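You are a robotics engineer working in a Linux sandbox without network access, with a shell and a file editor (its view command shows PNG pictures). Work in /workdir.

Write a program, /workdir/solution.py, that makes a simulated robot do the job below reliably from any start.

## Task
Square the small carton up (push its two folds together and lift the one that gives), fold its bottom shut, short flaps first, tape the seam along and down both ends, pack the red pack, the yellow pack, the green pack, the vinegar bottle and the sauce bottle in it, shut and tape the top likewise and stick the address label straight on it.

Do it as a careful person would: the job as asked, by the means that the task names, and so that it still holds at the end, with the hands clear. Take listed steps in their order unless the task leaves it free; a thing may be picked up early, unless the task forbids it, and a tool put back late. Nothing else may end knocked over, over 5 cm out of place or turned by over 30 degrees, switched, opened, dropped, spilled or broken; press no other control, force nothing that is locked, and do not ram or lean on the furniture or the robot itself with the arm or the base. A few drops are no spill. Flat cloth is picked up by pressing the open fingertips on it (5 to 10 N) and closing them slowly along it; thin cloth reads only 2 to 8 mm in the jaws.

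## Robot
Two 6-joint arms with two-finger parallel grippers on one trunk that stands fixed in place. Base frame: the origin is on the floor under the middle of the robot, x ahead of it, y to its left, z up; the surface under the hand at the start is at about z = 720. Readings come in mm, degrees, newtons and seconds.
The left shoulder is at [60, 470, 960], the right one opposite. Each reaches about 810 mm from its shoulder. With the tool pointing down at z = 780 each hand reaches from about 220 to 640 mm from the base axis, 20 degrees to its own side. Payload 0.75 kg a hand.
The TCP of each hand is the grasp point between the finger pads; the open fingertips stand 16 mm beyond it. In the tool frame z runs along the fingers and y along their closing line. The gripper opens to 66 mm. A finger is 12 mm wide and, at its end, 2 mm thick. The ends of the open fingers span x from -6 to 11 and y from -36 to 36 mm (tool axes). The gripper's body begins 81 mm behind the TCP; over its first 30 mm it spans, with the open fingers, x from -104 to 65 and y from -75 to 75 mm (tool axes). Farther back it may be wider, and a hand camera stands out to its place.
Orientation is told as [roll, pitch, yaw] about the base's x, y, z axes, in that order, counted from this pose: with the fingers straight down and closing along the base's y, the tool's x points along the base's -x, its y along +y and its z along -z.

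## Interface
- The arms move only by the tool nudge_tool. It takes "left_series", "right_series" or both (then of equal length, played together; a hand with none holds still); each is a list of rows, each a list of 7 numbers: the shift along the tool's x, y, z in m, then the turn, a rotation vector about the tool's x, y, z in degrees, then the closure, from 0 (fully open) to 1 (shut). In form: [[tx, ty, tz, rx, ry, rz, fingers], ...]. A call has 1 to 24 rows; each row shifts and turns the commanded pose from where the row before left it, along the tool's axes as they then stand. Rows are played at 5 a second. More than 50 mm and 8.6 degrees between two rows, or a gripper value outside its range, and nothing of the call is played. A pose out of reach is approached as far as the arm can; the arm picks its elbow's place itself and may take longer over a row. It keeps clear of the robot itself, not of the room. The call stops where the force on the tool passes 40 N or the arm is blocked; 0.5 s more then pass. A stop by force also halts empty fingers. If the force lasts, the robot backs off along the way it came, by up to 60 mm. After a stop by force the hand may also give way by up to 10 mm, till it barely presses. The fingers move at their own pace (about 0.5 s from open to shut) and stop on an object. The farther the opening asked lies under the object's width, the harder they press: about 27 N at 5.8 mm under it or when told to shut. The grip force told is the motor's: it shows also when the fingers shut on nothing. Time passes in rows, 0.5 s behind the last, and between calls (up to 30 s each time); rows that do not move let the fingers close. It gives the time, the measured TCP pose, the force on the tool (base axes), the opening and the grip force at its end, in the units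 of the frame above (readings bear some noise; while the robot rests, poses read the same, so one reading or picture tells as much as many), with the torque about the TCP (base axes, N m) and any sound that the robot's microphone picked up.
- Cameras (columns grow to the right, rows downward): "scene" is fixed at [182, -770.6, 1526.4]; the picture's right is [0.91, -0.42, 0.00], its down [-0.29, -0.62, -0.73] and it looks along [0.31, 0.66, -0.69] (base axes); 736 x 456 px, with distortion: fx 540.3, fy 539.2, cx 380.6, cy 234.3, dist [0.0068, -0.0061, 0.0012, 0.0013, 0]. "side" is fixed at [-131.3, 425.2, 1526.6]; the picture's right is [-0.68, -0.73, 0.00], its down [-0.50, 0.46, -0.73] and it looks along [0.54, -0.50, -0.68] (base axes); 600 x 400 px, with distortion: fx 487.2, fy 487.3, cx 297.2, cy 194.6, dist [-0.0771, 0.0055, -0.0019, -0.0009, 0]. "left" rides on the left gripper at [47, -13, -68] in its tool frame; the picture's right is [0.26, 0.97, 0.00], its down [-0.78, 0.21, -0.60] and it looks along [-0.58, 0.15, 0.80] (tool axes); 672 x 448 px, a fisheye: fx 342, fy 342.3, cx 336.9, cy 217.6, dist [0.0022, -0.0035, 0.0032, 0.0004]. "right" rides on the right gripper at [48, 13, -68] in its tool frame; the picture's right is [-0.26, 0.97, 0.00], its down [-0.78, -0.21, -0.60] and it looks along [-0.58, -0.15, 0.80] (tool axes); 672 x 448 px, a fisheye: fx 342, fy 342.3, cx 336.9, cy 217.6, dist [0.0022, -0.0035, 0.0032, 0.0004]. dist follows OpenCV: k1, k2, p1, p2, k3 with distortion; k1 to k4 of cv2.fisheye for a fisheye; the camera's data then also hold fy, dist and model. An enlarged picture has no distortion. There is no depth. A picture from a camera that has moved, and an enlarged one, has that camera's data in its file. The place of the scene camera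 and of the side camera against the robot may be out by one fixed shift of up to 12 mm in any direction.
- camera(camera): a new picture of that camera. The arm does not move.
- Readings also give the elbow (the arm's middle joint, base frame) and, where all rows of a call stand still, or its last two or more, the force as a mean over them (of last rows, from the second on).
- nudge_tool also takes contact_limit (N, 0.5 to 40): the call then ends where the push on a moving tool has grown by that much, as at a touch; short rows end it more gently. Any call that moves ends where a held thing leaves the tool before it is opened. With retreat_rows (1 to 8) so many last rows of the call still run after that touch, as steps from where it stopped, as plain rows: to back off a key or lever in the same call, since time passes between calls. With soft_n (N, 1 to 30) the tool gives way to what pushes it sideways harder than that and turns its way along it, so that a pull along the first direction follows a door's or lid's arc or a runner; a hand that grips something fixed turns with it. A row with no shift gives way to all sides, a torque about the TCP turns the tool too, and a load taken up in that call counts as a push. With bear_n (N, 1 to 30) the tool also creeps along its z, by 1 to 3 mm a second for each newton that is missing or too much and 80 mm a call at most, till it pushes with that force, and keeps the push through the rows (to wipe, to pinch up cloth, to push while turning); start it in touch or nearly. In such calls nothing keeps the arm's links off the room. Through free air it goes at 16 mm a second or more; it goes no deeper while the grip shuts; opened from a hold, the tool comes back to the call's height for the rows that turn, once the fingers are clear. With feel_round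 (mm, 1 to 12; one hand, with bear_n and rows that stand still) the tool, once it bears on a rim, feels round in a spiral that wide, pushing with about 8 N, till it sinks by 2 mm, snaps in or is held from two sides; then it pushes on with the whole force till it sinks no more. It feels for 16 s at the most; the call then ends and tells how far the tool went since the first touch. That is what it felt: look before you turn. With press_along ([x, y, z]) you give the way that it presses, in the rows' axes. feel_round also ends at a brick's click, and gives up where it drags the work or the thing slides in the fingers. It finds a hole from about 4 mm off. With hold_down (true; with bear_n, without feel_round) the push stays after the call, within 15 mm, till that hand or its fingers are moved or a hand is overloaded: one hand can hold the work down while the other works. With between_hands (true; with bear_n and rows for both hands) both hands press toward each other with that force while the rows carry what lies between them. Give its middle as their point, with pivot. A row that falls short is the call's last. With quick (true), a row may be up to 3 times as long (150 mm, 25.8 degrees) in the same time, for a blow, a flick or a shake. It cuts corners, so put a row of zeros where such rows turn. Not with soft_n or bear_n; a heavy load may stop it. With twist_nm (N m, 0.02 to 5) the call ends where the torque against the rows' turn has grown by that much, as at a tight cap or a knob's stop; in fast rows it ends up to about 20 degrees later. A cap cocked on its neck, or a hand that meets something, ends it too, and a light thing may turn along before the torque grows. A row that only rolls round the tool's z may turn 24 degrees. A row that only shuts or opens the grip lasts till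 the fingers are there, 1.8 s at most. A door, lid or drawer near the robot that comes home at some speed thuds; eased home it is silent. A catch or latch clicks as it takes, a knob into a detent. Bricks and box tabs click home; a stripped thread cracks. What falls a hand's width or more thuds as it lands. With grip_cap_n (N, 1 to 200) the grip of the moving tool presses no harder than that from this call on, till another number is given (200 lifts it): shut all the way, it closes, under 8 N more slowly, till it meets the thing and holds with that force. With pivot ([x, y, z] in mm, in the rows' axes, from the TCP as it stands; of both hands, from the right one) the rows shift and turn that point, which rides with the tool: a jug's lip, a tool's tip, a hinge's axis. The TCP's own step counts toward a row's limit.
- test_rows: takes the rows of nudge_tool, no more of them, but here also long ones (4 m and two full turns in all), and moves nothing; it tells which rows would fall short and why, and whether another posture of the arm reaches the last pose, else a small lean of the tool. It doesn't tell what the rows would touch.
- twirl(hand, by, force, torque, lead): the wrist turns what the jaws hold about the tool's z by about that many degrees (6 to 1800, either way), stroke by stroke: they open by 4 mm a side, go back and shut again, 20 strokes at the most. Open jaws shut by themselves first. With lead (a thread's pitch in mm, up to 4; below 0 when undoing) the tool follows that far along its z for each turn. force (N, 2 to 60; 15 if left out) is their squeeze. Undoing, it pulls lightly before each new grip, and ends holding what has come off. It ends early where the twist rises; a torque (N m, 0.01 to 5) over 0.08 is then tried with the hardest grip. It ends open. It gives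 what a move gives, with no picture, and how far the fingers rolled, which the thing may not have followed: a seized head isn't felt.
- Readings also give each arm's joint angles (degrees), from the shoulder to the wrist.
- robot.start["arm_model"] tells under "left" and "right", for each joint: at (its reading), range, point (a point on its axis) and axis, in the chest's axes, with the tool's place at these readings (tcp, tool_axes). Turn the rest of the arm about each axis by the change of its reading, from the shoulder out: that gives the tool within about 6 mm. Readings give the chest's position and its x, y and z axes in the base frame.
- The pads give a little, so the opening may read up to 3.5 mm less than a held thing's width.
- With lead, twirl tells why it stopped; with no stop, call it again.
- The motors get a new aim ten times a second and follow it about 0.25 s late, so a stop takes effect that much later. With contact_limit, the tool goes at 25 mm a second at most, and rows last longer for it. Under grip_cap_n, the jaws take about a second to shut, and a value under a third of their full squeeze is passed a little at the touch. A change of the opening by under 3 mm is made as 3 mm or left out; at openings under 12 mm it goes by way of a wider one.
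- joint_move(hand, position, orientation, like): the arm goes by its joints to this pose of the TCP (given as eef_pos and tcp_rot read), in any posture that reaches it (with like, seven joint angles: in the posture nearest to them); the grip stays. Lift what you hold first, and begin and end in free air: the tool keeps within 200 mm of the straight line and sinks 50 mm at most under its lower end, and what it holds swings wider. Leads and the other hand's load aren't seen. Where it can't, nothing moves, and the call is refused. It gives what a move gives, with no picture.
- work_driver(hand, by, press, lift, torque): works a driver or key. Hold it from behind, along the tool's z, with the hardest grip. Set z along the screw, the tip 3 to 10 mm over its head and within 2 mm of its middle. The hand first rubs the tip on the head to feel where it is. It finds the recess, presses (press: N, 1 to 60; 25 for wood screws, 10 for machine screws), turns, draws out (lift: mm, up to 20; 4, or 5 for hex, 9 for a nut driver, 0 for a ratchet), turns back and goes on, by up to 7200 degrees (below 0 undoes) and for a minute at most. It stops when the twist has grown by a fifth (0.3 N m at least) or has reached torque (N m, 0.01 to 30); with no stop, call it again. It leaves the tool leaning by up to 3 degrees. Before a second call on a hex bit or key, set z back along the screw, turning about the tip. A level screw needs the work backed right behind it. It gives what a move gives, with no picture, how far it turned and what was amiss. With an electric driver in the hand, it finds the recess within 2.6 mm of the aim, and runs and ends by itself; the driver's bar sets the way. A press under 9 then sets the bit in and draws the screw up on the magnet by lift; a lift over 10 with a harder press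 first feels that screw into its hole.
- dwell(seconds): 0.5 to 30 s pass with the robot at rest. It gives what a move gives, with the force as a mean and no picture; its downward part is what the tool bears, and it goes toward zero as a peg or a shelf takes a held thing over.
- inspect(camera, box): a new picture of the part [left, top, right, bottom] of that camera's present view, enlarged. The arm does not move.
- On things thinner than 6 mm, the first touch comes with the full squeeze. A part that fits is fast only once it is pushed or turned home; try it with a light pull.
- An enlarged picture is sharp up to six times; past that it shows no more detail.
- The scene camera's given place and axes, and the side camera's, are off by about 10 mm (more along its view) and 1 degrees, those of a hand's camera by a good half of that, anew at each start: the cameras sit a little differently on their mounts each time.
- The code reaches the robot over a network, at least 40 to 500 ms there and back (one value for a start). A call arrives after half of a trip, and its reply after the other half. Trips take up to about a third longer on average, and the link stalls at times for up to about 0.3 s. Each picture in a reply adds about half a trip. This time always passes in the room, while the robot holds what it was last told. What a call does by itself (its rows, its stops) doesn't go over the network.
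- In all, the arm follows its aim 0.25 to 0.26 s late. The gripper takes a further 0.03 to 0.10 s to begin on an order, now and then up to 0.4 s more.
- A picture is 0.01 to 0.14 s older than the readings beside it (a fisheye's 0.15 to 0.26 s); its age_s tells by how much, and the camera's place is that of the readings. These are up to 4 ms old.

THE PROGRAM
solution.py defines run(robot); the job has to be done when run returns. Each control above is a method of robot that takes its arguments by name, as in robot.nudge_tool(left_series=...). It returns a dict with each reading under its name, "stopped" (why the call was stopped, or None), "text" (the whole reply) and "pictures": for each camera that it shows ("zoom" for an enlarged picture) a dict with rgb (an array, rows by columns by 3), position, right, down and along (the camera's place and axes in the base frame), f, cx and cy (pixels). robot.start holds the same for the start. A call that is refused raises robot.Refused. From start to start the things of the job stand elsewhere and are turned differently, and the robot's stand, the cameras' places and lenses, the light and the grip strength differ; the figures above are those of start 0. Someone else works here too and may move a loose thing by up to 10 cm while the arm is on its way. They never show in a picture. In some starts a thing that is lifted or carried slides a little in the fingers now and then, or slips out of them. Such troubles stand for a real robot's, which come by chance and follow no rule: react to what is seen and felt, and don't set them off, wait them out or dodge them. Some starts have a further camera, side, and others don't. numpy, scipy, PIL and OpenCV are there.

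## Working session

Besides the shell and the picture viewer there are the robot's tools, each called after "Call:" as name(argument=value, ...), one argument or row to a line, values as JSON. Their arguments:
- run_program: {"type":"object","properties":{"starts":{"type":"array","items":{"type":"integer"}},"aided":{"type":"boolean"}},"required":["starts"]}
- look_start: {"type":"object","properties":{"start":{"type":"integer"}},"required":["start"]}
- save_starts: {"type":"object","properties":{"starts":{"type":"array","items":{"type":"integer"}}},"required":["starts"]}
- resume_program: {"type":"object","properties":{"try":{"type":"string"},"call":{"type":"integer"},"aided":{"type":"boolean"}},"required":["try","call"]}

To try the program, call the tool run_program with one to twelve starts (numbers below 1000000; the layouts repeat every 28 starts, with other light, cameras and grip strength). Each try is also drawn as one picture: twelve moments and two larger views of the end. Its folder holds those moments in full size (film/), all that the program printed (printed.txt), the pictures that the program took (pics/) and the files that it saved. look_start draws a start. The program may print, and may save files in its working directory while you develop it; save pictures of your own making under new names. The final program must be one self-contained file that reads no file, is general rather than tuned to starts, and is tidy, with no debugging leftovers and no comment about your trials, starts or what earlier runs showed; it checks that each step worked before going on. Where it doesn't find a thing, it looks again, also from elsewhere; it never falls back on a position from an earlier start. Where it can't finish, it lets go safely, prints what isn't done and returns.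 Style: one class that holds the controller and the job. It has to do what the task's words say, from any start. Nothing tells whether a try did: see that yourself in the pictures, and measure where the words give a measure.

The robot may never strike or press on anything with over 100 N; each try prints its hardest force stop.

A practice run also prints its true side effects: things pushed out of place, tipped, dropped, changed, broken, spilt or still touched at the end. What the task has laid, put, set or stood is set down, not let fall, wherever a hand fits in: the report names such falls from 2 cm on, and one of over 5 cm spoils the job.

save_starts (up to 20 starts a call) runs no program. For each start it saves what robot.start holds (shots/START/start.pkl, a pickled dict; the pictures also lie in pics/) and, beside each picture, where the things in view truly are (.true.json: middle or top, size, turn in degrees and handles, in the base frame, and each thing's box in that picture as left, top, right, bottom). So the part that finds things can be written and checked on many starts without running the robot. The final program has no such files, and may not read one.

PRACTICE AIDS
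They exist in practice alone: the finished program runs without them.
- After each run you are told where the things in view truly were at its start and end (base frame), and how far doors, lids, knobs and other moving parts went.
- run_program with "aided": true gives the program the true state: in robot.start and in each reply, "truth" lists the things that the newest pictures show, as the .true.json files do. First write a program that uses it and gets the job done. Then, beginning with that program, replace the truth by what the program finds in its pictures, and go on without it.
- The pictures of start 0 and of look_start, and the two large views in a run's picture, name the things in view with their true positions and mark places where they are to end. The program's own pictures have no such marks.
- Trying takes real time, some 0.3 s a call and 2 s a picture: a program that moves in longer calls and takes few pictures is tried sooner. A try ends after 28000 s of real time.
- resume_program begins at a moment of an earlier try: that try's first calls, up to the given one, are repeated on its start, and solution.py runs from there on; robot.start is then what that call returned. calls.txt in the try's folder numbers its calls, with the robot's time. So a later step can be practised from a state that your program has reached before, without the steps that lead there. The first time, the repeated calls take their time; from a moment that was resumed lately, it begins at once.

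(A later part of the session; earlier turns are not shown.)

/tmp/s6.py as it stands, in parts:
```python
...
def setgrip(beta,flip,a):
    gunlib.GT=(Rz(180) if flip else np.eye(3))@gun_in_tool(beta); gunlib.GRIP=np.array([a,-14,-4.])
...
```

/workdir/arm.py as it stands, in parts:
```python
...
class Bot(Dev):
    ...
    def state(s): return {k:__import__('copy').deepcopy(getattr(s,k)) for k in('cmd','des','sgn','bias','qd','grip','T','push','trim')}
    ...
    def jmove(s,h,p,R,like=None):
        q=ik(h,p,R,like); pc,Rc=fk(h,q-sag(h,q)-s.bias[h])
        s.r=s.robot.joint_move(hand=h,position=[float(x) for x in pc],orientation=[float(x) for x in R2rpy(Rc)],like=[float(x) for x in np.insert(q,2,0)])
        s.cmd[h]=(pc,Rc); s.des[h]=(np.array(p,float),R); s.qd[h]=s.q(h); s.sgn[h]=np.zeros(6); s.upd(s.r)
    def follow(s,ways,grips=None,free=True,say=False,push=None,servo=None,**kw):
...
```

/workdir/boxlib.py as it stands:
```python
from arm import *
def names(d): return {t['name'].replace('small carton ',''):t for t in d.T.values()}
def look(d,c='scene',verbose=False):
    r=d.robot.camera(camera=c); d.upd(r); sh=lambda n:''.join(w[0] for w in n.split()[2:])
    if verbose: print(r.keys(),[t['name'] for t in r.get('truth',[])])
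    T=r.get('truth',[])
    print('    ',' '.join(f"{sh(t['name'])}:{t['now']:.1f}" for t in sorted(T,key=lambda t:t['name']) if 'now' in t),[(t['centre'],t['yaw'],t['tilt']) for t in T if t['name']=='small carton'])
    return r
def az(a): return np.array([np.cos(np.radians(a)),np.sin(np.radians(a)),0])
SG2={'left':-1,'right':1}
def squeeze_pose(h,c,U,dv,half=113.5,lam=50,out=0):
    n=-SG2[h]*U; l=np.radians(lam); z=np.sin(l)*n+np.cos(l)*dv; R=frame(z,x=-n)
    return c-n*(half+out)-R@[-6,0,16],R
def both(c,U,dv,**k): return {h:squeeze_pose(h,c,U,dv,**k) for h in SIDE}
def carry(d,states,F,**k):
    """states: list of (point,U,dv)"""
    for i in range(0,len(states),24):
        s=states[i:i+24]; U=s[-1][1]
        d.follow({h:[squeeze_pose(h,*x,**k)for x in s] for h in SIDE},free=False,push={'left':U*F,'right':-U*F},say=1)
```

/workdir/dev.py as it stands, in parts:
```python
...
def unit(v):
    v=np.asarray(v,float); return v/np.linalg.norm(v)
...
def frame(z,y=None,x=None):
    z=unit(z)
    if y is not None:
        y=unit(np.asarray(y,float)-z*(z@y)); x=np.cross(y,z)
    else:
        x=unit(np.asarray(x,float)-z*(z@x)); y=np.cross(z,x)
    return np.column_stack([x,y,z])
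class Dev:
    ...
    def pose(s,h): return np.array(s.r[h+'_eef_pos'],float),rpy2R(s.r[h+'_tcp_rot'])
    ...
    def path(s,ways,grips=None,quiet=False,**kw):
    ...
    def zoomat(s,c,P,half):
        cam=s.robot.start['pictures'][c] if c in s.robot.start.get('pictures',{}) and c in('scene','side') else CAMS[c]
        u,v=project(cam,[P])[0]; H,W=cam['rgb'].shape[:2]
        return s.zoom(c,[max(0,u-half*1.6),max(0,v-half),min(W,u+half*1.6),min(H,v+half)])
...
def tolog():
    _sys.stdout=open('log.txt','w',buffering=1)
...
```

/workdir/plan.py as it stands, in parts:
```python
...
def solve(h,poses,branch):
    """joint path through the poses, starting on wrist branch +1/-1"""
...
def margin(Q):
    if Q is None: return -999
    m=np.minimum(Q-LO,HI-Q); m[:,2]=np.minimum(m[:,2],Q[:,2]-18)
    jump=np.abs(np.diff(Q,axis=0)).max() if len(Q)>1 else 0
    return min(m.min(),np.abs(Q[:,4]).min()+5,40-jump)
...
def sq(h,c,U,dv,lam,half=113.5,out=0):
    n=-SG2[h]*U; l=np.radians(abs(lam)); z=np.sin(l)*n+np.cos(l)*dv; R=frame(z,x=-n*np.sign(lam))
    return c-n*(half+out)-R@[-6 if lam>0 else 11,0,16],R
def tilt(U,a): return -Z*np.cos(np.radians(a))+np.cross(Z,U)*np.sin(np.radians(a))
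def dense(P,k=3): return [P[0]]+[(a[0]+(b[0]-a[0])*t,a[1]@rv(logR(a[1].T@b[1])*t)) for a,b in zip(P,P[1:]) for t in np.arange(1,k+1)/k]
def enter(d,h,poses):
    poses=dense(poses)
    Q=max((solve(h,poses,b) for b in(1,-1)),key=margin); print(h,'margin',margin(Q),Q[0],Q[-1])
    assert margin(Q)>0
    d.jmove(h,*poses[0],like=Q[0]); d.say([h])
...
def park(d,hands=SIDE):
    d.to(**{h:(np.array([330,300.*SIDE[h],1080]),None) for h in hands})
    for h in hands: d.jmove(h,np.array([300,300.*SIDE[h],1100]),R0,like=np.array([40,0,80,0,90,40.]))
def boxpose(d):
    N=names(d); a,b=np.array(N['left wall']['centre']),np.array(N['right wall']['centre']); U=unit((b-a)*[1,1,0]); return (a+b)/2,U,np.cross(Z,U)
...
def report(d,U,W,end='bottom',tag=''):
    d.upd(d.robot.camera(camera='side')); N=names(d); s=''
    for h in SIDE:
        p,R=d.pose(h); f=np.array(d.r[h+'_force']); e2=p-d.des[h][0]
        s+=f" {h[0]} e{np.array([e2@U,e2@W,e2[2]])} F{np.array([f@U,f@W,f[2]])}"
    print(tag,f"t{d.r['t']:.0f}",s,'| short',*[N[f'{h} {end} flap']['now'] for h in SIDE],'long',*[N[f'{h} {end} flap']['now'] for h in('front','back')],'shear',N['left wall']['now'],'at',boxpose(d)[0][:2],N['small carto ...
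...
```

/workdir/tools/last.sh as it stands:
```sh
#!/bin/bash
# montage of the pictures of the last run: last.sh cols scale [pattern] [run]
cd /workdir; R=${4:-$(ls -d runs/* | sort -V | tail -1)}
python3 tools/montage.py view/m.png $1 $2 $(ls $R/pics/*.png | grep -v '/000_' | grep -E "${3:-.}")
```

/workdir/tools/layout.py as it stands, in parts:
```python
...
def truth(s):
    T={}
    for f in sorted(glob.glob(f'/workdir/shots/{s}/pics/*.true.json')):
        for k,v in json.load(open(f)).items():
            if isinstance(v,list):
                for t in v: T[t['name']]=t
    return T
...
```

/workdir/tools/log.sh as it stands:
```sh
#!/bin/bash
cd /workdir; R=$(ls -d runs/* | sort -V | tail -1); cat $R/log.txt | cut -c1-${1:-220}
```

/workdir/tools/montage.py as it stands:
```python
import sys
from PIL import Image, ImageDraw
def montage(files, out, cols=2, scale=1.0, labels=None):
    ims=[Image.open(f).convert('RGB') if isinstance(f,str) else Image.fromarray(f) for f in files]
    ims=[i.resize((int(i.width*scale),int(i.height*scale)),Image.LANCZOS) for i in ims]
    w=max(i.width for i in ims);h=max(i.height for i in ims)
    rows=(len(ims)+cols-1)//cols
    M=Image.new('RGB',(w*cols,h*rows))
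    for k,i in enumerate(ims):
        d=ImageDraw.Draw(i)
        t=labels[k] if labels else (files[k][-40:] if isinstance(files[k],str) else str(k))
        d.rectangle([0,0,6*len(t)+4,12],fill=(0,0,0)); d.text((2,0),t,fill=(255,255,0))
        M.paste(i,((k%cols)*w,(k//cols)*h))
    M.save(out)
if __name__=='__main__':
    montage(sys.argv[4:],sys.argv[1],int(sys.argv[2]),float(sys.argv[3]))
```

View /workdir/view/m.png

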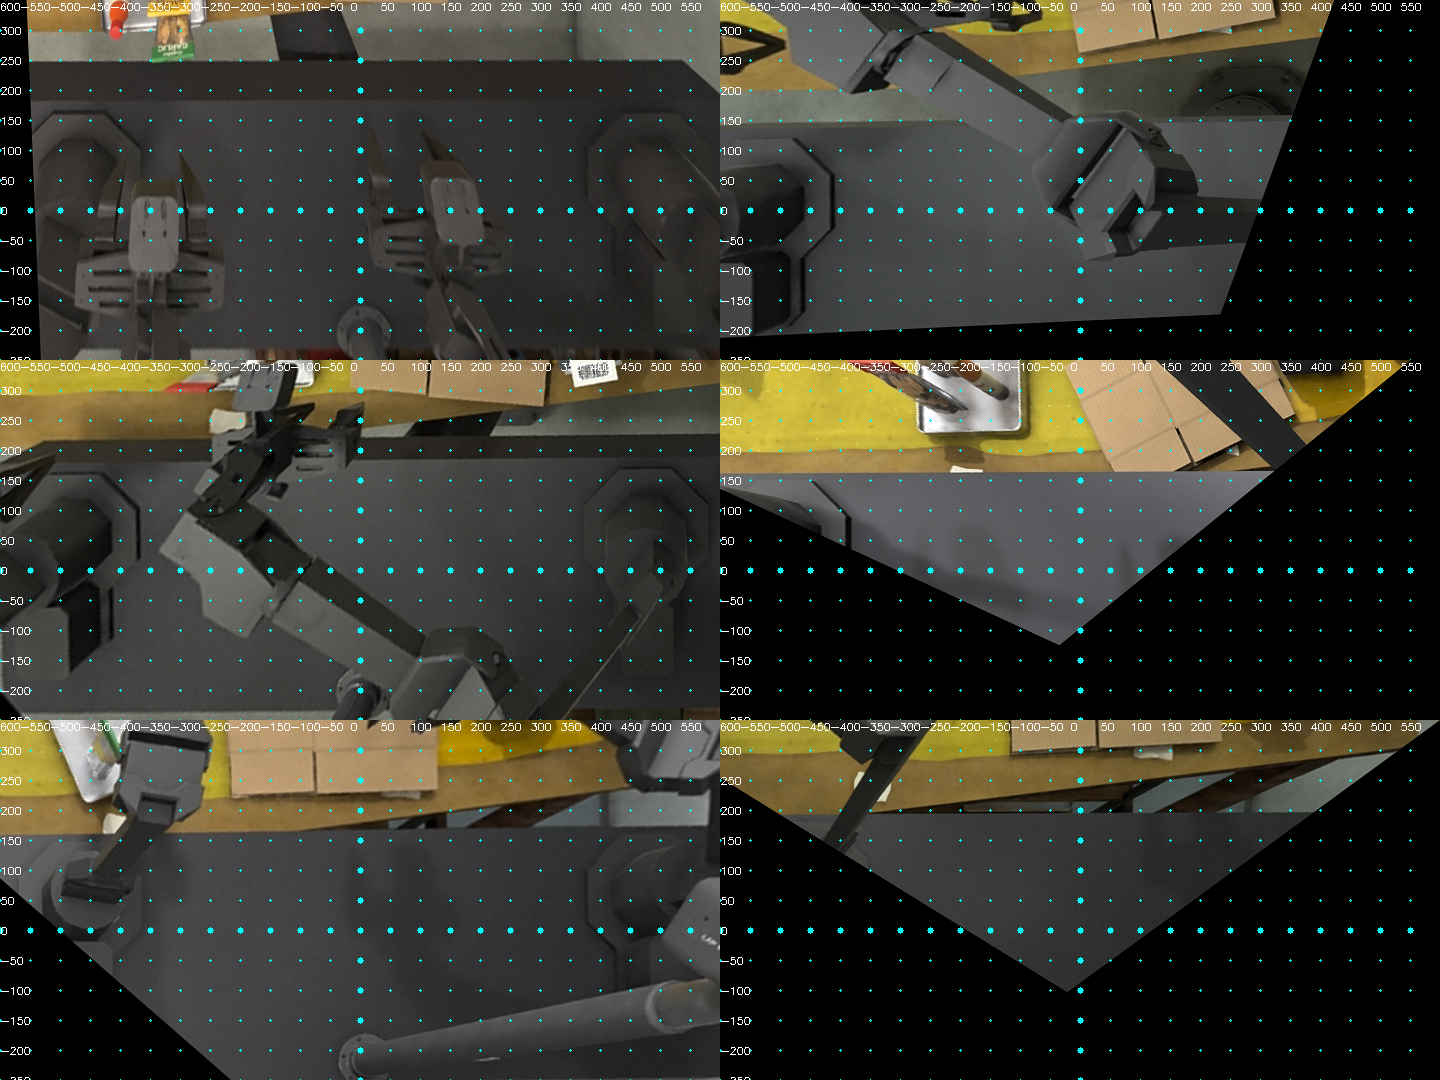

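```bash
cd /workdir
cat >> plan.py <<'E'
def movebox(d,c,yaw0,c1,yaw1,F=12,z=20,ll=50,dl=(10,10),lr=40,dr=(20,30)):
    c=np.array(c,float); end=np.array([*c1,c[2]-3])
    def P(ctr,k,out=0):
        Uk=az(yaw0+(yaw1-yaw0)*k); p=ctr+Z*z
        return {'left':sq('left',p,Uk,tilt(Uk,dl[0]+(dl[1]-dl[0])*k),ll,out=out),'right':sq('right',p,Uk,tilt(Uk,dr[0]+(dr[1]-dr[0])*k),lr,out=out)}
    A=[P(c+Z*z,0,25) for z in np.linspace(140,0,7)]; B=[P(c,0,x) for x in (18,12,7,3,0)]
    C=[P(c+Z*z,0) for z in (5,10,15,20)]; D=[P(c+(end-c)*k+Z*20,k) for k in np.linspace(0,1,13)[1:]]
    E=[P(end+Z*z,1) for z in (15,10,5,0)]; G=[P(end,1,x) for x in (5,12,22,35)]+[P(end+Z*z,1,35) for z in(20,45,70,100)]
    for h in SIDE: enter(d,h,[p[h] for p in A+B+C+D+E+G])
    def go(S,F,U,**k): d.follow({h:[p[h] for p in S] for h in SIDE},push={'left':U*F,'right':-U*F},say=1,**k)
    U=az(yaw0); U1=az(yaw1)
    go(A,0,U,grips={'left':0,'right':0}); go(B,0,U,free=False); go(B[-1:]*4,F,U,free=False); look(d)
    go(C,F,U,free=False); go(D,F,U1,free=False); look(d); go(E,F,U1,free=False); go(E[-1:]*4,0,U,free=False); look(d)
    go(G,0,U,free=False); look(d)
E
cat > gunlib.py <<'E'
from plan import *
def gun(d):
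    for t in d.r.get('truth',[]):
        if 'tape' in t['name'] or 'strip' in t['name']: print('    ',{k:v for k,v in t.items() if k not in('box','size')})
def gun_in_tool(beta,flip=True):
    c,s=np.cos(np.radians(beta)),np.sin(np.radians(beta))
    return (Rz(180) if flip else np.eye(3))@np.column_stack([[-c,0,s],[0,1,0],[-s,0,-c]])
class GG: T=gun_in_tool(52); grip=np.array([-42,-14,-4.])
ROLLER=np.array([140.5,-49.5,0])
def gunpose(P,e,move):
    """tool pose for roller centre P, handle elevation e over the direction of travel `move` (level)"""
    m=unit(move); e=np.radians(e); a=-(m*np.cos(e)+Z*np.sin(e)); b=-m*np.sin(e)+Z*np.cos(e)
    G=np.column_stack([a,b,np.cross(a,b)]); return np.array(P,float)+G@(GG.grip-ROLLER),G@GG.T.T
def roller(d):
    p,R=d.pose('right'); return p+R@GG.T@(ROLLER-GG.grip)
def gunintool(d):
    g=d.T['red tape gun']; p,R=d.pose('right'); print('gun',g['centre'],g['yaw'],g['tilt'],'in tool',R.T@(np.array(g['centre'])-p),'expected',-GG.T@GG.grip,{k:v for k,v in g.items() if k not in('box','size','centre','yaw','tilt','name')})
def grab(d,beta=48):
    g=d.T['red tape gun']; G=Rz(g['yaw']); p=np.array(g['centre'],float)+G@GG.grip; R=G@gun_in_tool(beta).T
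    enter(d,'right',[(p+Z*z,R) for z in (150,70,0)])
    d.to(right=(p+Z*50,R),grips={'right':0}); d.to(right=(p+Z*2,R),step=12,say=1)
    d.setgrip('right',1,5); d.say(['right'])
    d.by(right=Z*30,step=8,say=1,free=False,push={'right':Z*3.7}); d.cam('right'); gunintool(d)
    d.by(right=Z*170,step=20,say=1,free=False); d.cam('right'); d.cam('scene'); gunintool(d)
E
python3 - <<'E'
import sys; sys.path.insert(0,'/workdir'); sys.path.insert(0,'/workdir/tools')
from gunlib import *
import glob
for s in range(28):
    T={}
    for f in glob.glob(f'/workdir/shots/{s}/pics/*.true.json'):
        j=json.load(open(f)); j=j if isinstance(j,list) else j.get('things',j)
        for t in j: T[t['name']]=t
    g=T.get('red tape gun'); f=T.get('label feeder'); c=T.get('small carton')
    if not g: print(s,'no gun', f and f['centre']); continue
    G=Rz(g['yaw']); p=np.array(g['centre'],float)+G@GG.grip; o=[]
    for roll in (-10,0,10):
        R=G@Rx(roll)@gun_in_tool(48).T; P=dense([(p+Z*z,R) for z in (150,70,0)])
        o.append([round(margin(solve('right',P,b))) for b in (1,-1)])
    print(s,g['centre'],g['yaw'],f and f['centre'],o,ik('right',p,G@gun_in_tool(48).T))
E
```

```text
0 no gun None
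1 no gun None
2 no gun None
3 no gun None
4 no gun None
5 no gun None
6 no gun None
7 no gun None
8 no gun None
9 no gun None
10 no gun None
11 no gun None
12 no gun None
13 no gun None
14 no gun None
15 no gun None
16 no gun None
17 no gun None
18 no gun None
19 no gun None
20 no gun None
21 no gun None
22 no gun None
23 no gun None
24 no gun None
25 no gun None
26 no gun None
27 no gun None
```

```bash
cd /workdir; cat tools/layout.py; ls shots/0 shots/0/pics
```

```text
import json,glob,numpy as np
def truth(s):
    T={}
    for f in sorted(glob.glob(f'/workdir/shots/{s}/pics/*.true.json')):
        for k,v in json.load(open(f)).items():
            if isinstance(v,list):
                for t in v: T[t['name']]=t
    return T
def corners(t):
    a=np.radians(t['yaw']); u=np.array([np.cos(a),np.sin(a)]); w=np.array([-u[1],u[0]]); c=np.array(t['centre'][:2]); s=t['size']
    return np.array([c+u*s[0]/2*i+w*s[1]/2*j for i,j in((1,1),(1,-1),(-1,-1),(-1,1))])
shots/0:
pics
start.pkl

shots/0/pics:
000_left.json
000_left.png
000_left.true.json
000_right.json
000_right.png
000_right.true.json
000_scene.json
000_scene.png
000_scene.true.json
000_side.json
000_side.png
000_side.true.json
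```

```bash
cd /workdir; cat > /tmp/g1.py <<'E'
import sys; sys.path.insert(0,'/workdir'); sys.path.insert(0,'/workdir/tools')
from gunlib import *
from layout import truth
for s in range(28):
    T=truth(s)
    g=T.get('red tape gun'); f=T.get('label feeder'); c=T.get('small carton')
    if not g: print(s,'no gun', f and f['centre']); continue
    G=Rz(g['yaw']); p=np.array(g['centre'],float)+G@GG.grip; o=[]
    for roll in (-10,0,10):
        R=G@Rx(roll)@gun_in_tool(48).T; P=dense([(p+Z*z,R) for z in (150,70,0)])
        o.append([round(margin(solve('right',P,b))) for b in (1,-1)])
    print(s,g['centre'],g['yaw'],f and f['centre'],o,ik('right',p,G@gun_in_tool(48).T))
E
python3 /tmp/g1.py
```

```text
0 no gun None
1 no gun None
2 no gun None
3 no gun None
4 no gun None
5 no gun None
6 no gun None
7 no gun None
8 no gun None
9 no gun None
10 no gun None
11 no gun None
12 no gun None
13 no gun None
14 no gun None
15 no gun None
16 no gun None
17 no gun None
18 no gun None
19 no gun None
20 no gun None
21 no gun None
22 no gun None
23 no gun None
24 no gun None
25 no gun None
26 no gun None
27 no gun None
```

```bash
cd /workdir; head -c 900 shots/0/pics/000_scene.true.json; echo; python3 -c "
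import sys; sys.path.insert(0,'tools')
from layout import truth
for s in (0,2,13): print(list(truth(s)))"
```

```text
{"time_s": 0.0, "things": [{"name": "small carton", "centre": [460.0, -76.0, 722.0], "size": [220.0, 136.0, 4.0], "yaw": -87.0, "tilt": 0, "foot_top_z": [720.0, 723.0]}, {"name": "red pack", "centre": [355.0, 174.0, 782.0], "size": [72.0, 35.0, 112.0], "yaw": -14.0, "tilt": 0, "foot_top_z": [726.0, 838.0], "box": [241, 174, 280, 223]}, {"name": "small carton inside", "top": [398.0, -80.0, 798.0], "size": [208.0, 138.0], "yaw": -87.0}, {"name": "yellow pack", "centre": [370.0, 247.0, 782.0], "size": [72.0, 35.0, 112.0], "yaw": -11.0, "tilt": 0, "foot_top_z": [726.0, 838.0], "box": [239, 155, 273, 178]}, {"name": "green pack", "centre": [384.0, 321.0, 782.0], "size": [72.0, 35.0, 112.0], "yaw": -8.0, "tilt": 0, "foot_top_z": [726.0, 838.0], "box": [237, 137, 269, 159]}, {"name": "vinegar bottle", "centre": [454.0, 185.0, 772.0], "size": [34.0, 34.0, 92.0], "yaw": -11.0, "tilt": 0, "foot_to
['small carton', 'red pack', 'small carton inside', 'yellow pack', 'green pack', 'vinegar bottle', 'sauce bottle', 'address label', 'small carton left bottom flap', 'small carton front bottom flap', 'small carton back bottom flap', 'small carton left wall', 'small carton right bottom flap', 'sampler tray', 'small carton back wall', 'small carton left top flap']
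['small carton', 'red pack', 'small carton inside', 'yellow pack', 'green pack', 'vinegar bottle', 'sauce bottle', 'address label', 'small carton left bottom flap', 'small carton front bottom flap', 'small carton back bottom flap', 'small carton left wall', 'small carton back wall', 'small carton right bottom flap', 'small carton right wall', 'small carton left top flap']
['small carton', 'red pack', 'small carton inside', 'yellow pack', 'green pack', 'vinegar bottle', 'sauce bottle', 'address label', 'small carton front bottom flap', 'small carton left bottom flap', 'small carton back bottom flap', 'small carton left wall', 'small carton back wall', 'small carton right bottom flap', 'sampler tray', 'small carton right wall']
```

```bash
cd /workdir; cat > solution.py <<'E'
import sys,os; sys.path.insert(0,'/workdir')
from gunlib import *
def run(robot):
    tolog(); d=Bot(robot); look(d); look(d,'side')
    c,U,W=boxpose(d); print(c,U)
    movebox(d,c,np.degrees(np.arctan2(U[1],U[0])),(370,-100),-32)
    park(d)
    d.jmove('right',np.array([430,-560,900.]),R0); d.cam('right'); gunintool(d)
    grab(d)
    pickle.dump((d.state(),),open('/workdir/st054.pkl','wb'))
E
python3 - <<'E'
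import sys; sys.path.insert(0,'/workdir')
from gunlib import *
for yaw,c in ((-53,(366,-47.5,884)),(-32,(370,-100,884))):
    U=az(yaw)
    for h in SIDE:
        print(yaw,h,[[round(max(margin(solve(h,[sq(h,np.array(c)+Z*z,U,tilt(U,dv),l,out=25) for z in (140,70,0)],b)) for b in (1,-1))) for dv in (0,10,20,30,40)] for l in (30,40,50)])
E
```

```text
-53 left [[27, 28, 28, 28, 28], [15, 15, 19, 22, 25], [-32, -1, 11, 18, 22]]
-53 right [[26, 29, 30, 29, 25], [26, 31, 31, 30, 28], [24, 31, 31, 26, 29]]
-32 left [[29, 29, 29, 29, 24], [28, 30, 31, 31, 29], [24, 27, 29, 30, 30]]
-32 right [[-999, 9, 27, 20, 25], [-999, -999, 18, 20, 14], [-999, -999, 5, 18, 9]]
```

```bash
cd /workdir; sed -i 's/(370,-100),-32)/(370,-100),-32,ll=35,dl=(20,20),lr=35,dr=(20,25))/' solution.py
```

```text
(no output)
```

Call:
resume_program(
  try="053_start13",
  call=189,
  aided=true,
)

```text
start 13: the program ran to its end; ended at 286 s after 30 calls; force stops 0; side effects: post gun is still touched; picture: runs/054_start13/film.png
truly, at the start (base frame, mm): small carton middle [396.0, 50.0, 722.0], turned -91.0 degrees; red pack middle [400.0, 326.0, 782.0], turned 91.0 degrees; small carton inside top [334.0, 52.0, 798.0], turned -91.0 degrees; yellow pack middle [325.0, 320.0, 782.0], turned 94.0 degrees; green pack middle [250.0, 314.0, 782.0], turned 97.0 degrees; vinegar bottle middle [363.0, 418.0, 772.0], turned 94.0 degrees; sauce bottle middle [273.0, 411.0, 772.0], turned 94.0 degrees; address label middle [442.0, -327.0, 795.0], turned -86.0 degrees; small carton front bottom flap middle [289.0, 53.0, 722.0], turned to 0.0 degrees (shut 90.0, open 0.0); small carton left bottom flap middle [294.0, 88.0, 728.0], turned to 0.0 degrees (shut 90.0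, open 0.0); small carton back bottom flap middle [286.0, -97.0, 731.0], turned to 0.0 degrees (shut 90.0, open 0.0); small carton left wall middle [396.0, 85.0, 728.0], turned to 2.0 degrees (shut 90.0, open 0.0); small carton back wall middle [392.0, -100.0, 731.0], turned to 178.0 degrees (shut 90.0, open 0.0); small carton right bottom flap middle [289.0, -132.0, 724.0], turned to -0.0 degrees (shut 90.0, open 0.0); sampler tray middle [322.0, 360.0, 727.0], turned 94.0 degrees; small carton right wall middle [391.0, -135.0, 724.0], turned to 2.0 degrees (shut 90.0, open 0.0)
truly, at the end (base frame, mm): small carton middle [329.0, -167.0, 864.0], turned -32.0 degrees; red pack middle [400.0, 326.0, 782.0], turned 91.0 degrees; small carton inside top [370.0, -102.0, 926.0], turned -32.0 degrees; yellow pack middle [325.0, 320.0, 782.0], turned 94.0 degrees; green pack middle [250.0, 314.0, 782.0], turned 97.0 degrees; vinegar bottle middle [363.0, 418.0, 772.0], turned 94.0 degrees; sauce bottle middle [273.0, 411.0, 772.0], turned 94.0 degrees; address label middle [442.0, -327.0, 795.0], turned -86.0 degrees; red tape gun middle [489.0, -470.0, 947.0], turned 13.0 degrees; label feeder middle [468.0, -325.0, 757.0], turned -86.0 degrees; small carton right wall middle [465.0, -161.0, 864.0], turned to 89.9 degrees (shut 90.0, open 0.0); small carton right bottom flap middle [432.0, -141.0, 930.0], turned to 87.0 degrees (shut 90.0, open 0.0); small carton front bottom flap middle [345.0, -142.0, 956.0], turned to 51.0 degrees (shut 90.0, open 0.0); sampler tray middle [322.0, 360.0, 727.0], turned 94.0 degrees; small carton right top flap middle [464.0, -161.0, 762.0], turned to -0.0 degrees (shut 90.0, open 0.0); small carton front top flap middle [329.0,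 -166.0, 758.0], turned to 1.2 degrees (shut 90.0, open 0.0)
truly, parts that move: small carton front bottom flap turns from 90 (shut) to 0 (open) degrees: 0 at the start, 0 to 90.3 on the way, 51 at the end; small carton left bottom flap turns from 90 (shut) to 0 (open) degrees: 0 at the start, 0 to 90 on the way, 87 at the end; small carton back bottom flap turns from 90 (shut) to 0 (open) degrees: 0 at the start, -1.4 to 89.1 on the way, 50.9 at the end; small carton left wall turns from 90 (shut) to 0 (open) degrees: 2 at the start, 2 to 91.7 on the way, 89.9 at the end; small carton back wall turns from 90 (shut) to 0 (open) degrees: 178 at the start, 88.3 to 178 on the way, 90.1 at the end; small carton right bottom flap turns from 90 (shut) to 0 (open) degrees: -0 at the start, -0 to 94.6 on the way, 87 at the end; small carton right wall turns from 90 (shut) to 0 (open) degrees: 2 at the start, 2 to 91.7 on the way, 89.9 at the end; small carton right top flap turns from 90 (shut) to 0 (open) degrees: -0 at the start, -0 to -0 on the way, -0 at the end
```

```bash
cd /workdir; tools/log.sh 250; bash tools/last.sh 3 0.8 . ; tail -3 runs/054*/calls.txt
```

```text
     bbf:50.9 fbf:52.0 lbf:87.1 lw:90.1 rbf:87.2 rw:90.1 [([305.0, -95.0, 864.0], -53.0, 90)]
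     bbf:50.9 fbf:52.0 lbf:87.1 lw:90.1 rbf:87.2 rw:90.1 [([305.0, -95.0, 864.0], -53.0, 90)]
[366.  -47.5 864. ] [ 0.6 -0.8  0. ]
left margin 34.068058218805945 [ 74.3   0.8 103.1 -36.3  53.   31.8] [ 84.7  25.3  76.7 -40.7  73.7  56.7]
t246 l p[ 270.9   71.7 1039.8] e[0.5 0.2 6.7] er[-0.7 -0.   0.3] F[ 0.9 -1.7  2.8] w66.0 g0 q[ 74   0 103 -36  53  32]
right margin 25.45836419372975 [  22.5   20.    76.7   39.9   77.9 -118.2] [  17.6   38.1   56.    41.5   93.1 -138.7]
t249 r p[ 453.3 -171.1 1036. ] e[-3.  -0.6  2.9] er[ 0.1 -0.2 -0. ] F[-5.  -1.7 -1.2] w54.1 g0 q[  23   19   77   40   78 -118]
t251 l p[270.4  73.6 894.2] e[-0.   2.1  1.1] er[ 0.2  0.1 -0.2] F[ 0.  -0.8  1.8] w66.0 g0 q[ 74  12 117 -56  35  58]
t251 r p[ 455.  -171.9  891.2] e[-1.3 -1.4 -1.9] er[-0.   0.1  0.1] F[0.7 0.6 2. ] w66.0 g0 q[  22   29   92   46   61 -135]
t253 l p[284.4  51.8 890.3] e[-1.2  0.1 -2.8] er[-0.2  0.4  0.4] F[-2.4  5.3 -0.1] w66.0 g0 q[ 73  17 112 -54  35  56]
t253 r p[ 443.  -152.2  890.9] e[ 1.9 -1.5 -2.2] er[-0.4  0.  -0.7] F[ 5.8  0.5 -0.8] w66.0 g0 q[  25   28   93   46   58 -133]
t254 l p[286.4  52.1 891. ] e[ 0.8  0.4 -2.1] er[-0.3  0.7  1.1] F[-8.1 11.7 -0.2] w66.0 g0 q[ 73  17 111 -53  35  55]
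t254 r p[ 441.5 -151.8  891.7] e[ 0.4 -1.1 -1.4] er[-0.1  1.2 -1.7] F[10.  -6.9 -1.7] w66.0 g0 q[  25   28   93   47   58 -132]
     bbf:50.9 bw:90.1 lbf:87.0 ltf:-0.0 lw:89.9 rbf:87.0 rtf:-0.0 rw:89.9 [([305.0, -93.0, 864.0], -53.0, 90)]
t256 l p[287.7  51.9 910.1] e[ 2.1  0.2 -3. ] er[-0.6  0.4  1.3] F[-5.4  8.3 -3.7] w66.0 g0 q[ 73  15 110 -50  37  52]
t256 r p[ 442.2 -151.4  911.7] e[ 1.1 -0.7 -1.4] er[-0.1  1.6 -1.7] F[ 7.3 -8.4 -2.7] w66.0 g0 q[  25   26   91   46   61 -129]
t259 l p[261.5 -34.7 909.1] e[ 1.5  0.5 -1. ] er[-0.8 -0.3  1.1] F[-9.8 11.8  0.3] w66.0 g0 q[ 81  34  77 -44  64  63]
t259 r p[ 477.4 -172.9  911.9] e[ 1.4 -1.8  2.1] er[-0.4  1.2 -1.7] F[ 4.8 -7.   0.2] w66.0 g0 q[  20   37   73   43   79 -146]
     bbf:50.9 fbf:51.0 lbf:87.0 ltf:-0.0 lw:89.9 rbf:87.0 rtf:-0.0 rw:89.9 [([329.0, -167.0, 864.0], -32.0, 90)]
t261 l p[260.4 -35.7 889.5] e[ 0.4 -0.5 -0.6] er[-0.8 -0.2  1.1] F[-10.6   5.6   1.9] w66.0 g0 q[ 82  36  78 -45  63  65]
t261 r p[ 477.4 -172.7  891.3] e[ 1.4 -1.6  1.5] er[-0.3  1.5 -1.8] F[10.  -5.7  2.2] w66.0 g0 q[  20   39   75   44   77 -147]
t262 l p[258.7 -34.8 886.1] e[-1.3  0.4 -4. ] er[ 0.3 -0.3  0.1] F[ 1.2 -2.1  1. ] w66.0 g0 q[ 82  36  79 -45  62  64]
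t262 r p[ 478.3 -172.8  887.7] e[ 2.3 -1.7 -2.1] er[ 0.1  0.3 -0.5] F[0.  0.4 0.5] w66.0 g0 q[  20   39   75   43   77 -149]
     bbf:50.9 bw:90.1 lbf:87.0 ltf:-0.0 lw:89.9 rbf:87.0 rtf:-0.0 rw:89.9 [([329.0, -167.0, 864.0], -32.0, 90)]
t265 l p[229.2 -18.7 989. ] e[-1.2 -2.1 -1.1] er[ 0.2 -0.  -0.4] F[ 0.5 -0.5 -2.3] w66.0 g0 q[ 85  26  76 -41  74  56]
t265 r p[ 506.9 -192.   987. ] e[ 1.2 -2.4 -2.8] er[-0.1  0.1 -0.3] F[ 1.2  0.2 -2.5] w66.0 g0 q[  17   38   56   41   93 -139]
     bbf:50.9 bw:90.1 fbf:51.0 lbf:87.0 lw:89.9 rbf:87.0 rtf:-0.0 rw:89.9 [([329.0, -167.0, 864.0], -32.0, 90)]
gun [492.0, -480.0, 749.0] 11.0 0 in tool [-56.3  80.9 157.9] expected [ 29.  -14.   30.6] {'foot_top_z': [720.0, 778.0], 'handles': [[404.0, -516.0, 749.0]]}
right margin 22.938392227126542 [-13.6   0.7 139.6 106.5  18.8  55.6] [-13.6  33.8 138.8 152.1  41.4   4.6]
t277 r p[ 456.4 -500.5  894.3] e[ 3.   1.3 -0.7] er[0.3 0.1 0.3] F[ 3.1 -0.7 -1.4] w66.0 g0 q[-13   1 139 106  19  56]
t280 r p[ 453.5 -500.9  747.2] e[0.1 0.9 0.2] er[ 0.4 -0.1 -0.2] F[-1.6 -0.2  3.2] w66.0 g0 q[-14  33 139 152  41   5]
t282 r p[ 454.7 -503.7  747.2] e[-5.6 -0.3 -3.1] er[ 0.4  0.9 -0.6] F[-1.1 -0.3  3.2] w21.8 g30.6 q[-14  34   0 139 152  42   5] 
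t282 r p[ 454.7 -503.7  747.2] e[ 1.3 -1.9  0.2] er[ 0.4 -0.2 -0.8] F[-1.1 -0.3  3.2] w21.8 g31 q[-14  33 139 152  41   5]
t283 r p[ 451.9 -501.7  774.2] e[-1.5  0.1 -2.8] er[-0.2  0.6  0.4] F[ 1.8 -0.6 -8.1] w21.8 g31 q[-14  27 140 148  36   9]
gun [487.0, -463.0, 774.0] 14.0 2 in tool [ 28.4 -31.   31.1] expected [ 29.  -14.   30.6] {'foot_top_z': [740.0, 809.0], 'handles': [[400.0, -503.0, 777.0]]}
t286 r p[ 454.7 -503.   948.7] e[ 1.3 -1.2  1.7] er[-0.4 -0.2 -0.3] F[ 0.6 -0.4 -5.4] w21.8 g31 q[-13  -8 136  69  19  95]
gun [489.0, -470.0, 947.0] 13.0 4 in tool [ 25.5 -26.1  30.6] expected [ 29.  -14.   30.6] {'foot_top_z': [910.0, 984.0], 'handles': [[402.0, -508.0, 950.0]]}
217 285.8 s nudge_tool
218 285.9 s camera
219 286.1 s camera
```

```bash
cd /workdir
cat >> gunlib.py <<'E'
def holdpose(c,U,th,g=None,u=-20,al=30,rho=54):
    W=np.cross(Z,U); t=np.radians(th); R=frame(-Z+U*np.tan(np.radians(al)),x=-U)
    return c+U*u+Z*(68+rho*np.cos(t)+2)-R@[-6 if al<0 else 11,0,16],R
def holdgrip(th,rho=54): return max(0,1-2*(75-rho*np.sin(np.radians(th)))/66)
def hold(d,c,U):
    enter(d,'left',[holdpose(c+Z*z,U,50) for z in (90,40,0)]+[holdpose(c,U,90)])
    d.to(left=holdpose(c+Z*12,U,50),grips={'left':0})
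    for th,f in ((55,4),(65,9),(75,12),(85,14),(90,18)):
        d.to(left=holdpose(c,U,th),n=3,free=False,grips={'left':holdgrip(th)},push={'left':-Z*f})
    report(d,U,np.cross(Z,U))
def gsay(d,c,U,tag=''):
    W=np.cross(Z,U); B=np.array([U,W,Z]); N=names(d)
    print(tag,f"t{d.r['t']:.0f} roller",B@(roller(d)-c),'err',B@(d.pose('right')[0]-d.des['right'][0]),'F',B@np.array(d.r['right_force']),'w',d.r['right_width'],'box',boxpose(d)[0],N['small carton']['yaw'],N['small carton']['tilt'],[N[f'{h} bottom flap']['now'] for h in('front','back')],'gun',B@(np.array(N['red tape gun']['centre'])-roller(d)),d.r.get('sound',''))
E
cat > solution.py <<'E'
import sys,os; sys.path.insert(0,'/workdir')
from gunlib import *
def run(robot):
    tolog(); d=Bot(robot,pickle.load(open('/workdir/st054.pkl','rb'))[0]); look(d); look(d,'side')
    c,U,W=boxpose(d); print(c,U); m=-U; top=c+Z*70
    hold(d,c,U)
    for k in('scene','side'): CAMS[k]=robot.camera(camera=k)['pictures'][k]
    def G(u,z,e): return gunpose(top+U*u+Z*z,e,m)
    P=[G(170,40,78),G(160,-45,78),G(125,-45,78),G(125,0,78),G(110,13,78),G(0,13,60),G(-110,13,45),G(-125,0,33),G(-125,-50,33),G(-125,-50,55)]
    enter(d,'right',P); d.say(['right'])
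    def see(tag):
        d.cam('side'); d.zoomat('scene',roller(d),40); gsay(d,c,U,tag)
    d.to(right=G(160,-45,78)); d.to(right=G(140,-45,78)); see('before')
    d.to(right=G(125,-45,78),free=False,n=5,push={'right':m*5}); see('touch')
    d.to(right=G(125,-25,78),free=False,n=5); see('up')
    d.to(right=G(125,0,78),free=False,n=5); see('edge')
    for a in (30,60,90):
        t=np.radians(a); d.to(right=G(112+13*np.cos(t),13*np.sin(t),78),free=False,n=3,push={'right':(m*np.cos(t)-Z*np.sin(t))*6})
    see('top')
    d.to(right=G(60,13,72),free=False,step=8,push={'right':-Z*8}); see('along')
    d.cam('left'); d.cam('right'); print(d.r['text'])
    for t in d.T.values(): print(t['name'])
    pickle.dump((d.state(),),open('/workdir/st055.pkl','wb'))
E
```

```text
(no output)
```

Call:
resume_program(
  try="054_start13",
  call=219,
  aided=true,
)

```text
start 13: the program crashed; ended at 286 s after 2 calls; force stops 0; side effects: post gun is still touched; picture: runs/055_start13/film.png
truly, at the start (base frame, mm): small carton middle [396.0, 50.0, 722.0], turned -91.0 degrees; red pack middle [400.0, 326.0, 782.0], turned 91.0 degrees; small carton inside top [334.0, 52.0, 798.0], turned -91.0 degrees; yellow pack middle [325.0, 320.0, 782.0], turned 94.0 degrees; green pack middle [250.0, 314.0, 782.0], turned 97.0 degrees; vinegar bottle middle [363.0, 418.0, 772.0], turned 94.0 degrees; sauce bottle middle [273.0, 411.0, 772.0], turned 94.0 degrees; address label middle [442.0, -327.0, 795.0], turned -86.0 degrees; small carton front bottom flap middle [289.0, 53.0, 722.0], turned to 0.0 degrees (shut 90.0, open 0.0); small carton left bottom flap middle [294.0, 88.0, 728.0], turned to 0.0 degrees (shut 90.0, open 0.0); small carton back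 bottom flap middle [286.0, -97.0, 731.0], turned to 0.0 degrees (shut 90.0, open 0.0); small carton left wall middle [396.0, 85.0, 728.0], turned to 2.0 degrees (shut 90.0, open 0.0); small carton back wall middle [392.0, -100.0, 731.0], turned to 178.0 degrees (shut 90.0, open 0.0); small carton right bottom flap middle [289.0, -132.0, 724.0], turned to -0.0 degrees (shut 90.0, open 0.0); sampler tray middle [322.0, 360.0, 727.0], turned 94.0 degrees; small carton right wall middle [391.0, -135.0, 724.0], turned to 2.0 degrees (shut 90.0, open 0.0)
truly, at the end (base frame, mm): small carton middle [329.0, -167.0, 864.0], turned -32.0 degrees; red pack middle [400.0, 326.0, 782.0], turned 91.0 degrees; small carton inside top [370.0, -102.0, 926.0], turned -32.0 degrees; yellow pack middle [325.0, 320.0, 782.0], turned 94.0 degrees; green pack middle [250.0, 314.0, 782.0], turned 97.0 degrees; vinegar bottle middle [363.0, 418.0, 772.0], turned 94.0 degrees; sauce bottle middle [273.0, 411.0, 772.0], turned 94.0 degrees; address label middle [442.0, -327.0, 795.0], turned -86.0 degrees; red tape gun middle [489.0, -470.0, 942.0], turned 13.0 degrees; label feeder middle [468.0, -325.0, 757.0], turned -86.0 degrees; small carton right wall middle [465.0, -161.0, 864.0], turned to 89.9 degrees (shut 90.0, open 0.0); small carton right bottom flap middle [432.0, -141.0, 930.0], turned to 87.0 degrees (shut 90.0, open 0.0); small carton front bottom flap middle [345.0, -142.0, 956.0], turned to 51.0 degrees (shut 90.0, open 0.0); sampler tray middle [322.0, 360.0, 727.0], turned 94.0 degrees; small carton right top flap middle [464.0, -161.0, 762.0], turned to -0.0 degrees (shut 90.0, open 0.0); small carton front top flap middle [329.0, -166.0, 758.0], turned to 1.2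 degrees (shut 90.0, open 0.0)
truly, parts that move: small carton front bottom flap turns from 90 (shut) to 0 (open) degrees: 0 at the start, 0 to 52 on the way, 51 at the end; small carton left bottom flap turns from 90 (shut) to 0 (open) degrees: 0 at the start, 0 to 87.1 on the way, 87 at the end; small carton back bottom flap turns from 90 (shut) to 0 (open) degrees: 0 at the start, 0 to 50.9 on the way, 50.9 at the end; small carton left wall turns from 90 (shut) to 0 (open) degrees: 2 at the start, 2 to 90.1 on the way, 89.9 at the end; small carton back wall turns from 90 (shut) to 0 (open) degrees: 178 at the start, 89.9 to 178 on the way, 90.1 at the end; small carton right bottom flap turns from 90 (shut) to 0 (open) degrees: -0 at the start, -0 to 87.2 on the way, 87 at the end; small carton right wall turns from 90 (shut) to 0 (open) degrees: 2 at the start, 2 to 90.1 on the way, 89.9 at the end; small carton left top flap turns from 90 (shut) to 0 (open) degrees: -0 at the start, -0 to -0 on the way, -0 at the end
Traceback (most recent call last):
  File "solution.py", line 6, in run
    hold(d,c,U)
    ~~~~^^^^^^^
  File "/workdir/gunlib.py", line 30, in hold
    enter(d,'left',[holdpose(c+Z*z,U,50) for z in (90,40,0)]+[holdpose(c,U,90)])
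    ~~~~~^^^^^^^^^^^^^^^^^^^^^^^^^^^^^^^^^^^^^^^^^^^^^^^^^^^^^^^^^^^^^^^^^^^^^^^
  File "/workdir/plan.py", line 34, in enter
    Q=max((solve(h,poses,b) for b in(1,-1)),key=margin); print(h,'margin',margin(Q),Q[0],Q[-1])
                                                                                    ~^^^
TypeError: 'NoneType' object is not subscriptable
```

```bash
cd /workdir; tools/log.sh 250; bash tools/last.sh 3 0.7 'zoom|left|right' ; tail -3 runs/055*/calls.txt
```

```text
     fbf:51.0 ftf:1.2 rbf:87.0 rtf:-0.0 rw:89.9 [([329.0, -167.0, 864.0], -32.0, 90)]
     fbf:51.0 ftf:1.2 rbf:87.0 rtf:-0.0 rw:89.9 [([329.0, -167.0, 864.0], -32.0, 90)]
[ 370.  -101.5  864. ] [ 0.8 -0.5  0. ]
219 286.1 s camera
220 286.2 s camera
221 286.4 s cameraTraceback (most recent call last):
  File "/workdir/tools/montage.py", line 16, in <module>
    montage(sys.argv[4:],sys.argv[1],int(sys.argv[2]),float(sys.argv[3]))
    ~~~~~~~^^^^^^^^^^^^^^^^^^^^^^^^^^^^^^^^^^^^^^^^^^^^^^^^^^^^^^^^^^^^^^
  File "/workdir/tools/montage.py", line 6, in montage
    w=max(i.width for i in ims);h=max(i.height for i in ims)
ValueError: max() iterable argument is empty
```

View /workdir/view/m.png

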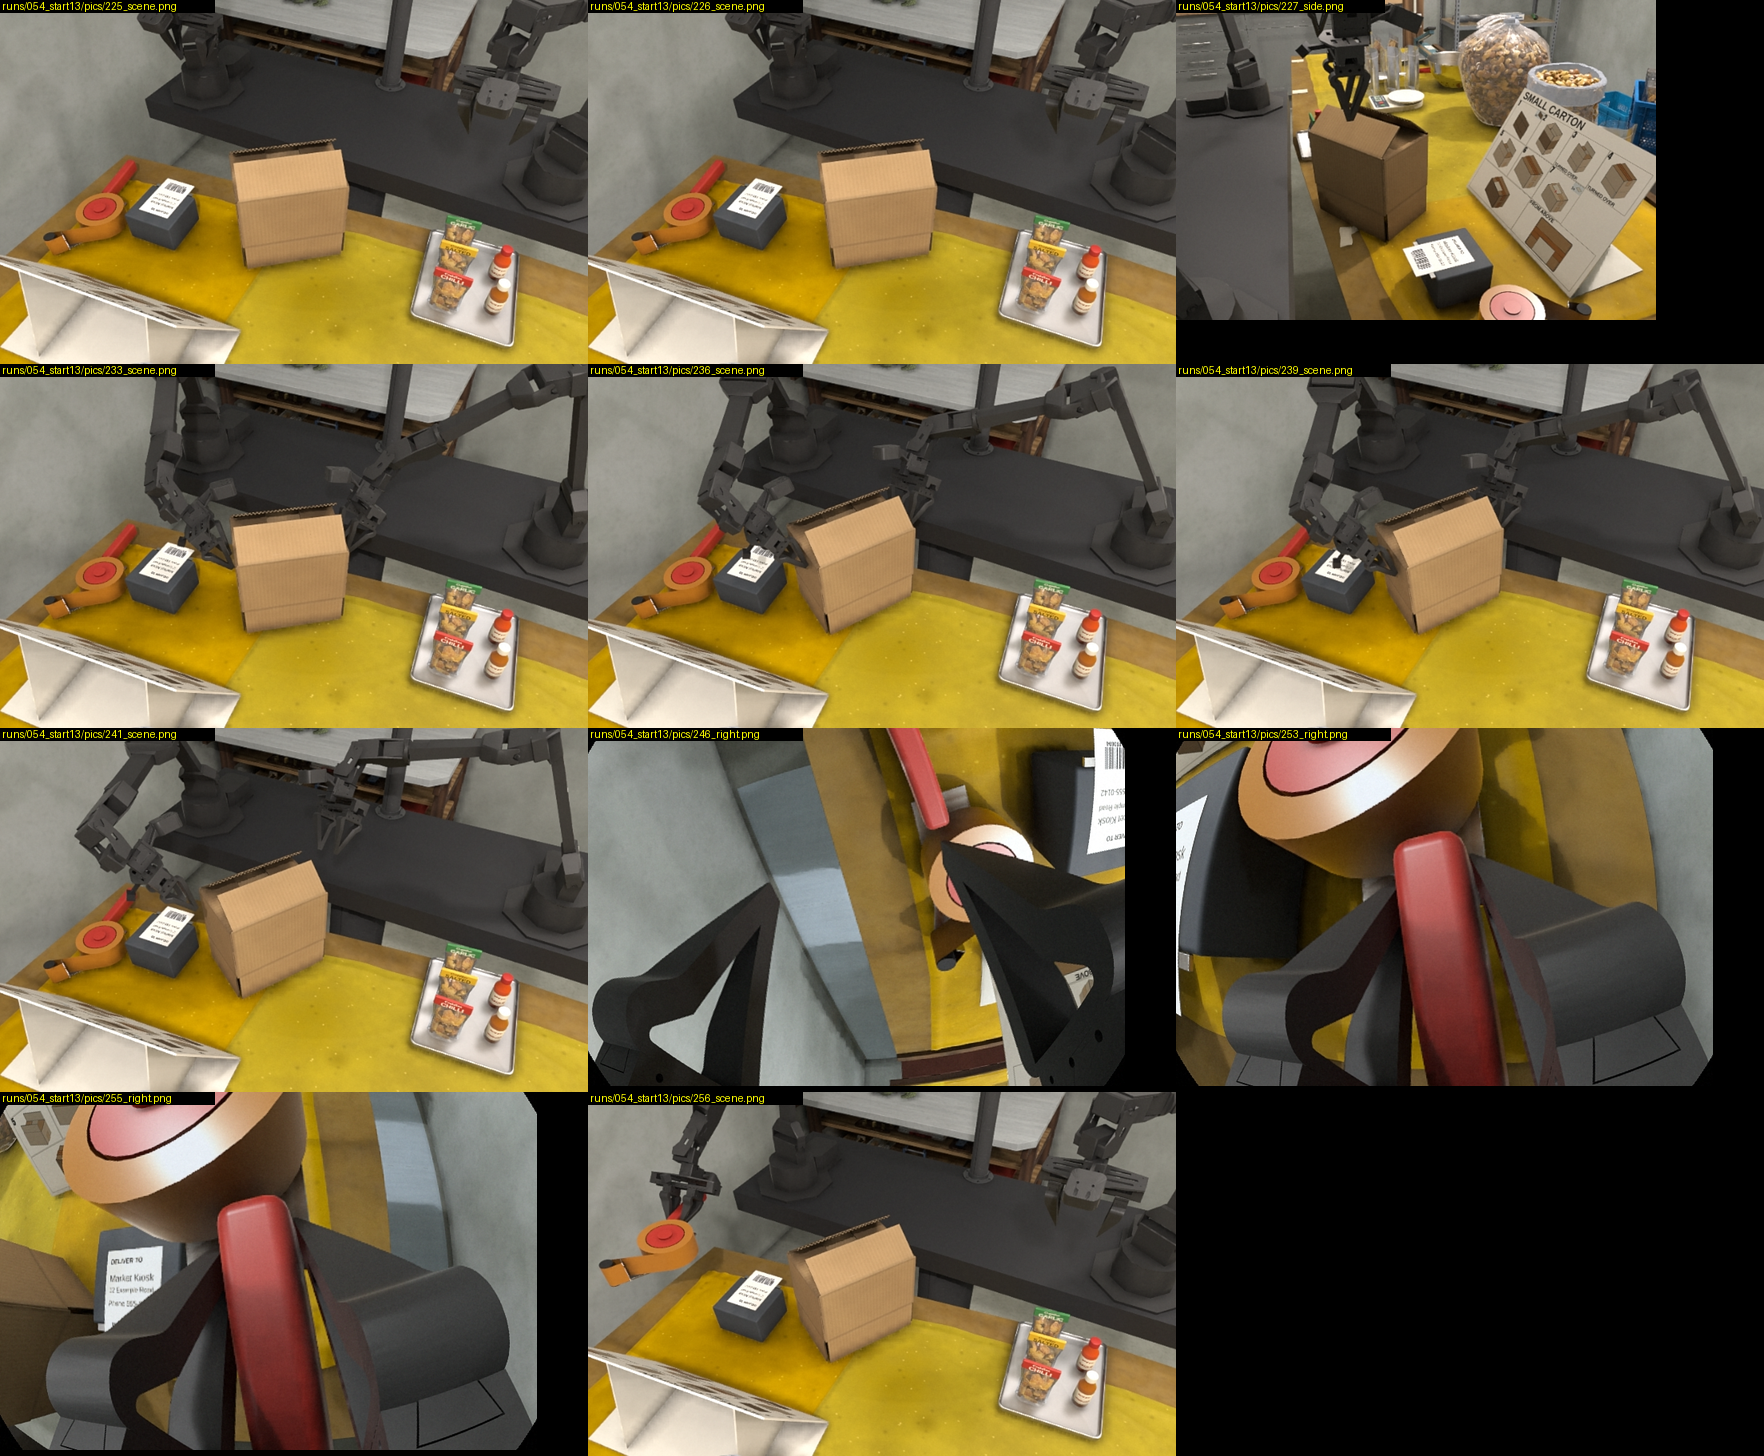

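```bash
cd /workdir; sed -i 's/u=-20,al=30,rho=54/u=-30,al=42,rho=54/; s/for z in (90,40,0)\]+\[holdpose/for z in (60,30,0)]+[holdpose/' gunlib.py; python3 - <<'E'
import sys; sys.path.insert(0,'/workdir')
from gunlib import *
c=np.array([370,-101.5,864]); U=az(-32); m=-U; top=c+Z*70
P=dense([holdpose(c+Z*z,U,50) for z in (60,30,0)]+[holdpose(c,U,90)]); print([margin(solve('left',P,b)) for b in (1,-1)])
def G(u,z,e): return gunpose(top+U*u+Z*z,e,m)
P=[G(170,40,78),G(160,-45,78),G(125,-45,78),G(125,0,78),G(110,13,78),G(0,13,60),G(-110,13,45),G(-125,0,33),G(-125,-50,33),G(-125,-50,55)]
print([ik('right',*p) for p in P])
E
```

```text
[np.float64(35.09105603363456), np.float64(23.5052186557009)]
[array([ 28.6,  11.8,  64.3,  10.1,  65.6, -34.5]), array([ 29.8,   9.1,  84.3,  11.3,  48.3, -36.9]), array([ 34.4,   6.2,  88.2,   7.7,  46.6, -31.1]), array([ 34.4,   6.2,  79.6,   6.8,  55.1, -29.7]), array([ 36.4,   5.2,  78.3,   5.1,  57.1, -27. ]), array([ 69.3,   1. ,  88.9, -36.6,  58.3,  11.5]), array([ 93.7,  16.3,  77.3, -56.1,  78. ,  27.8]), array([100.1,  26.4,  73.8, -65.1,  84.8,  30.7]), array([100.1,  29. ,  79.4, -66. ,  81.4,  38.2]), array([ 90. ,  13.3,  87.4, -50.6,  66.6,  35.5])]
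```

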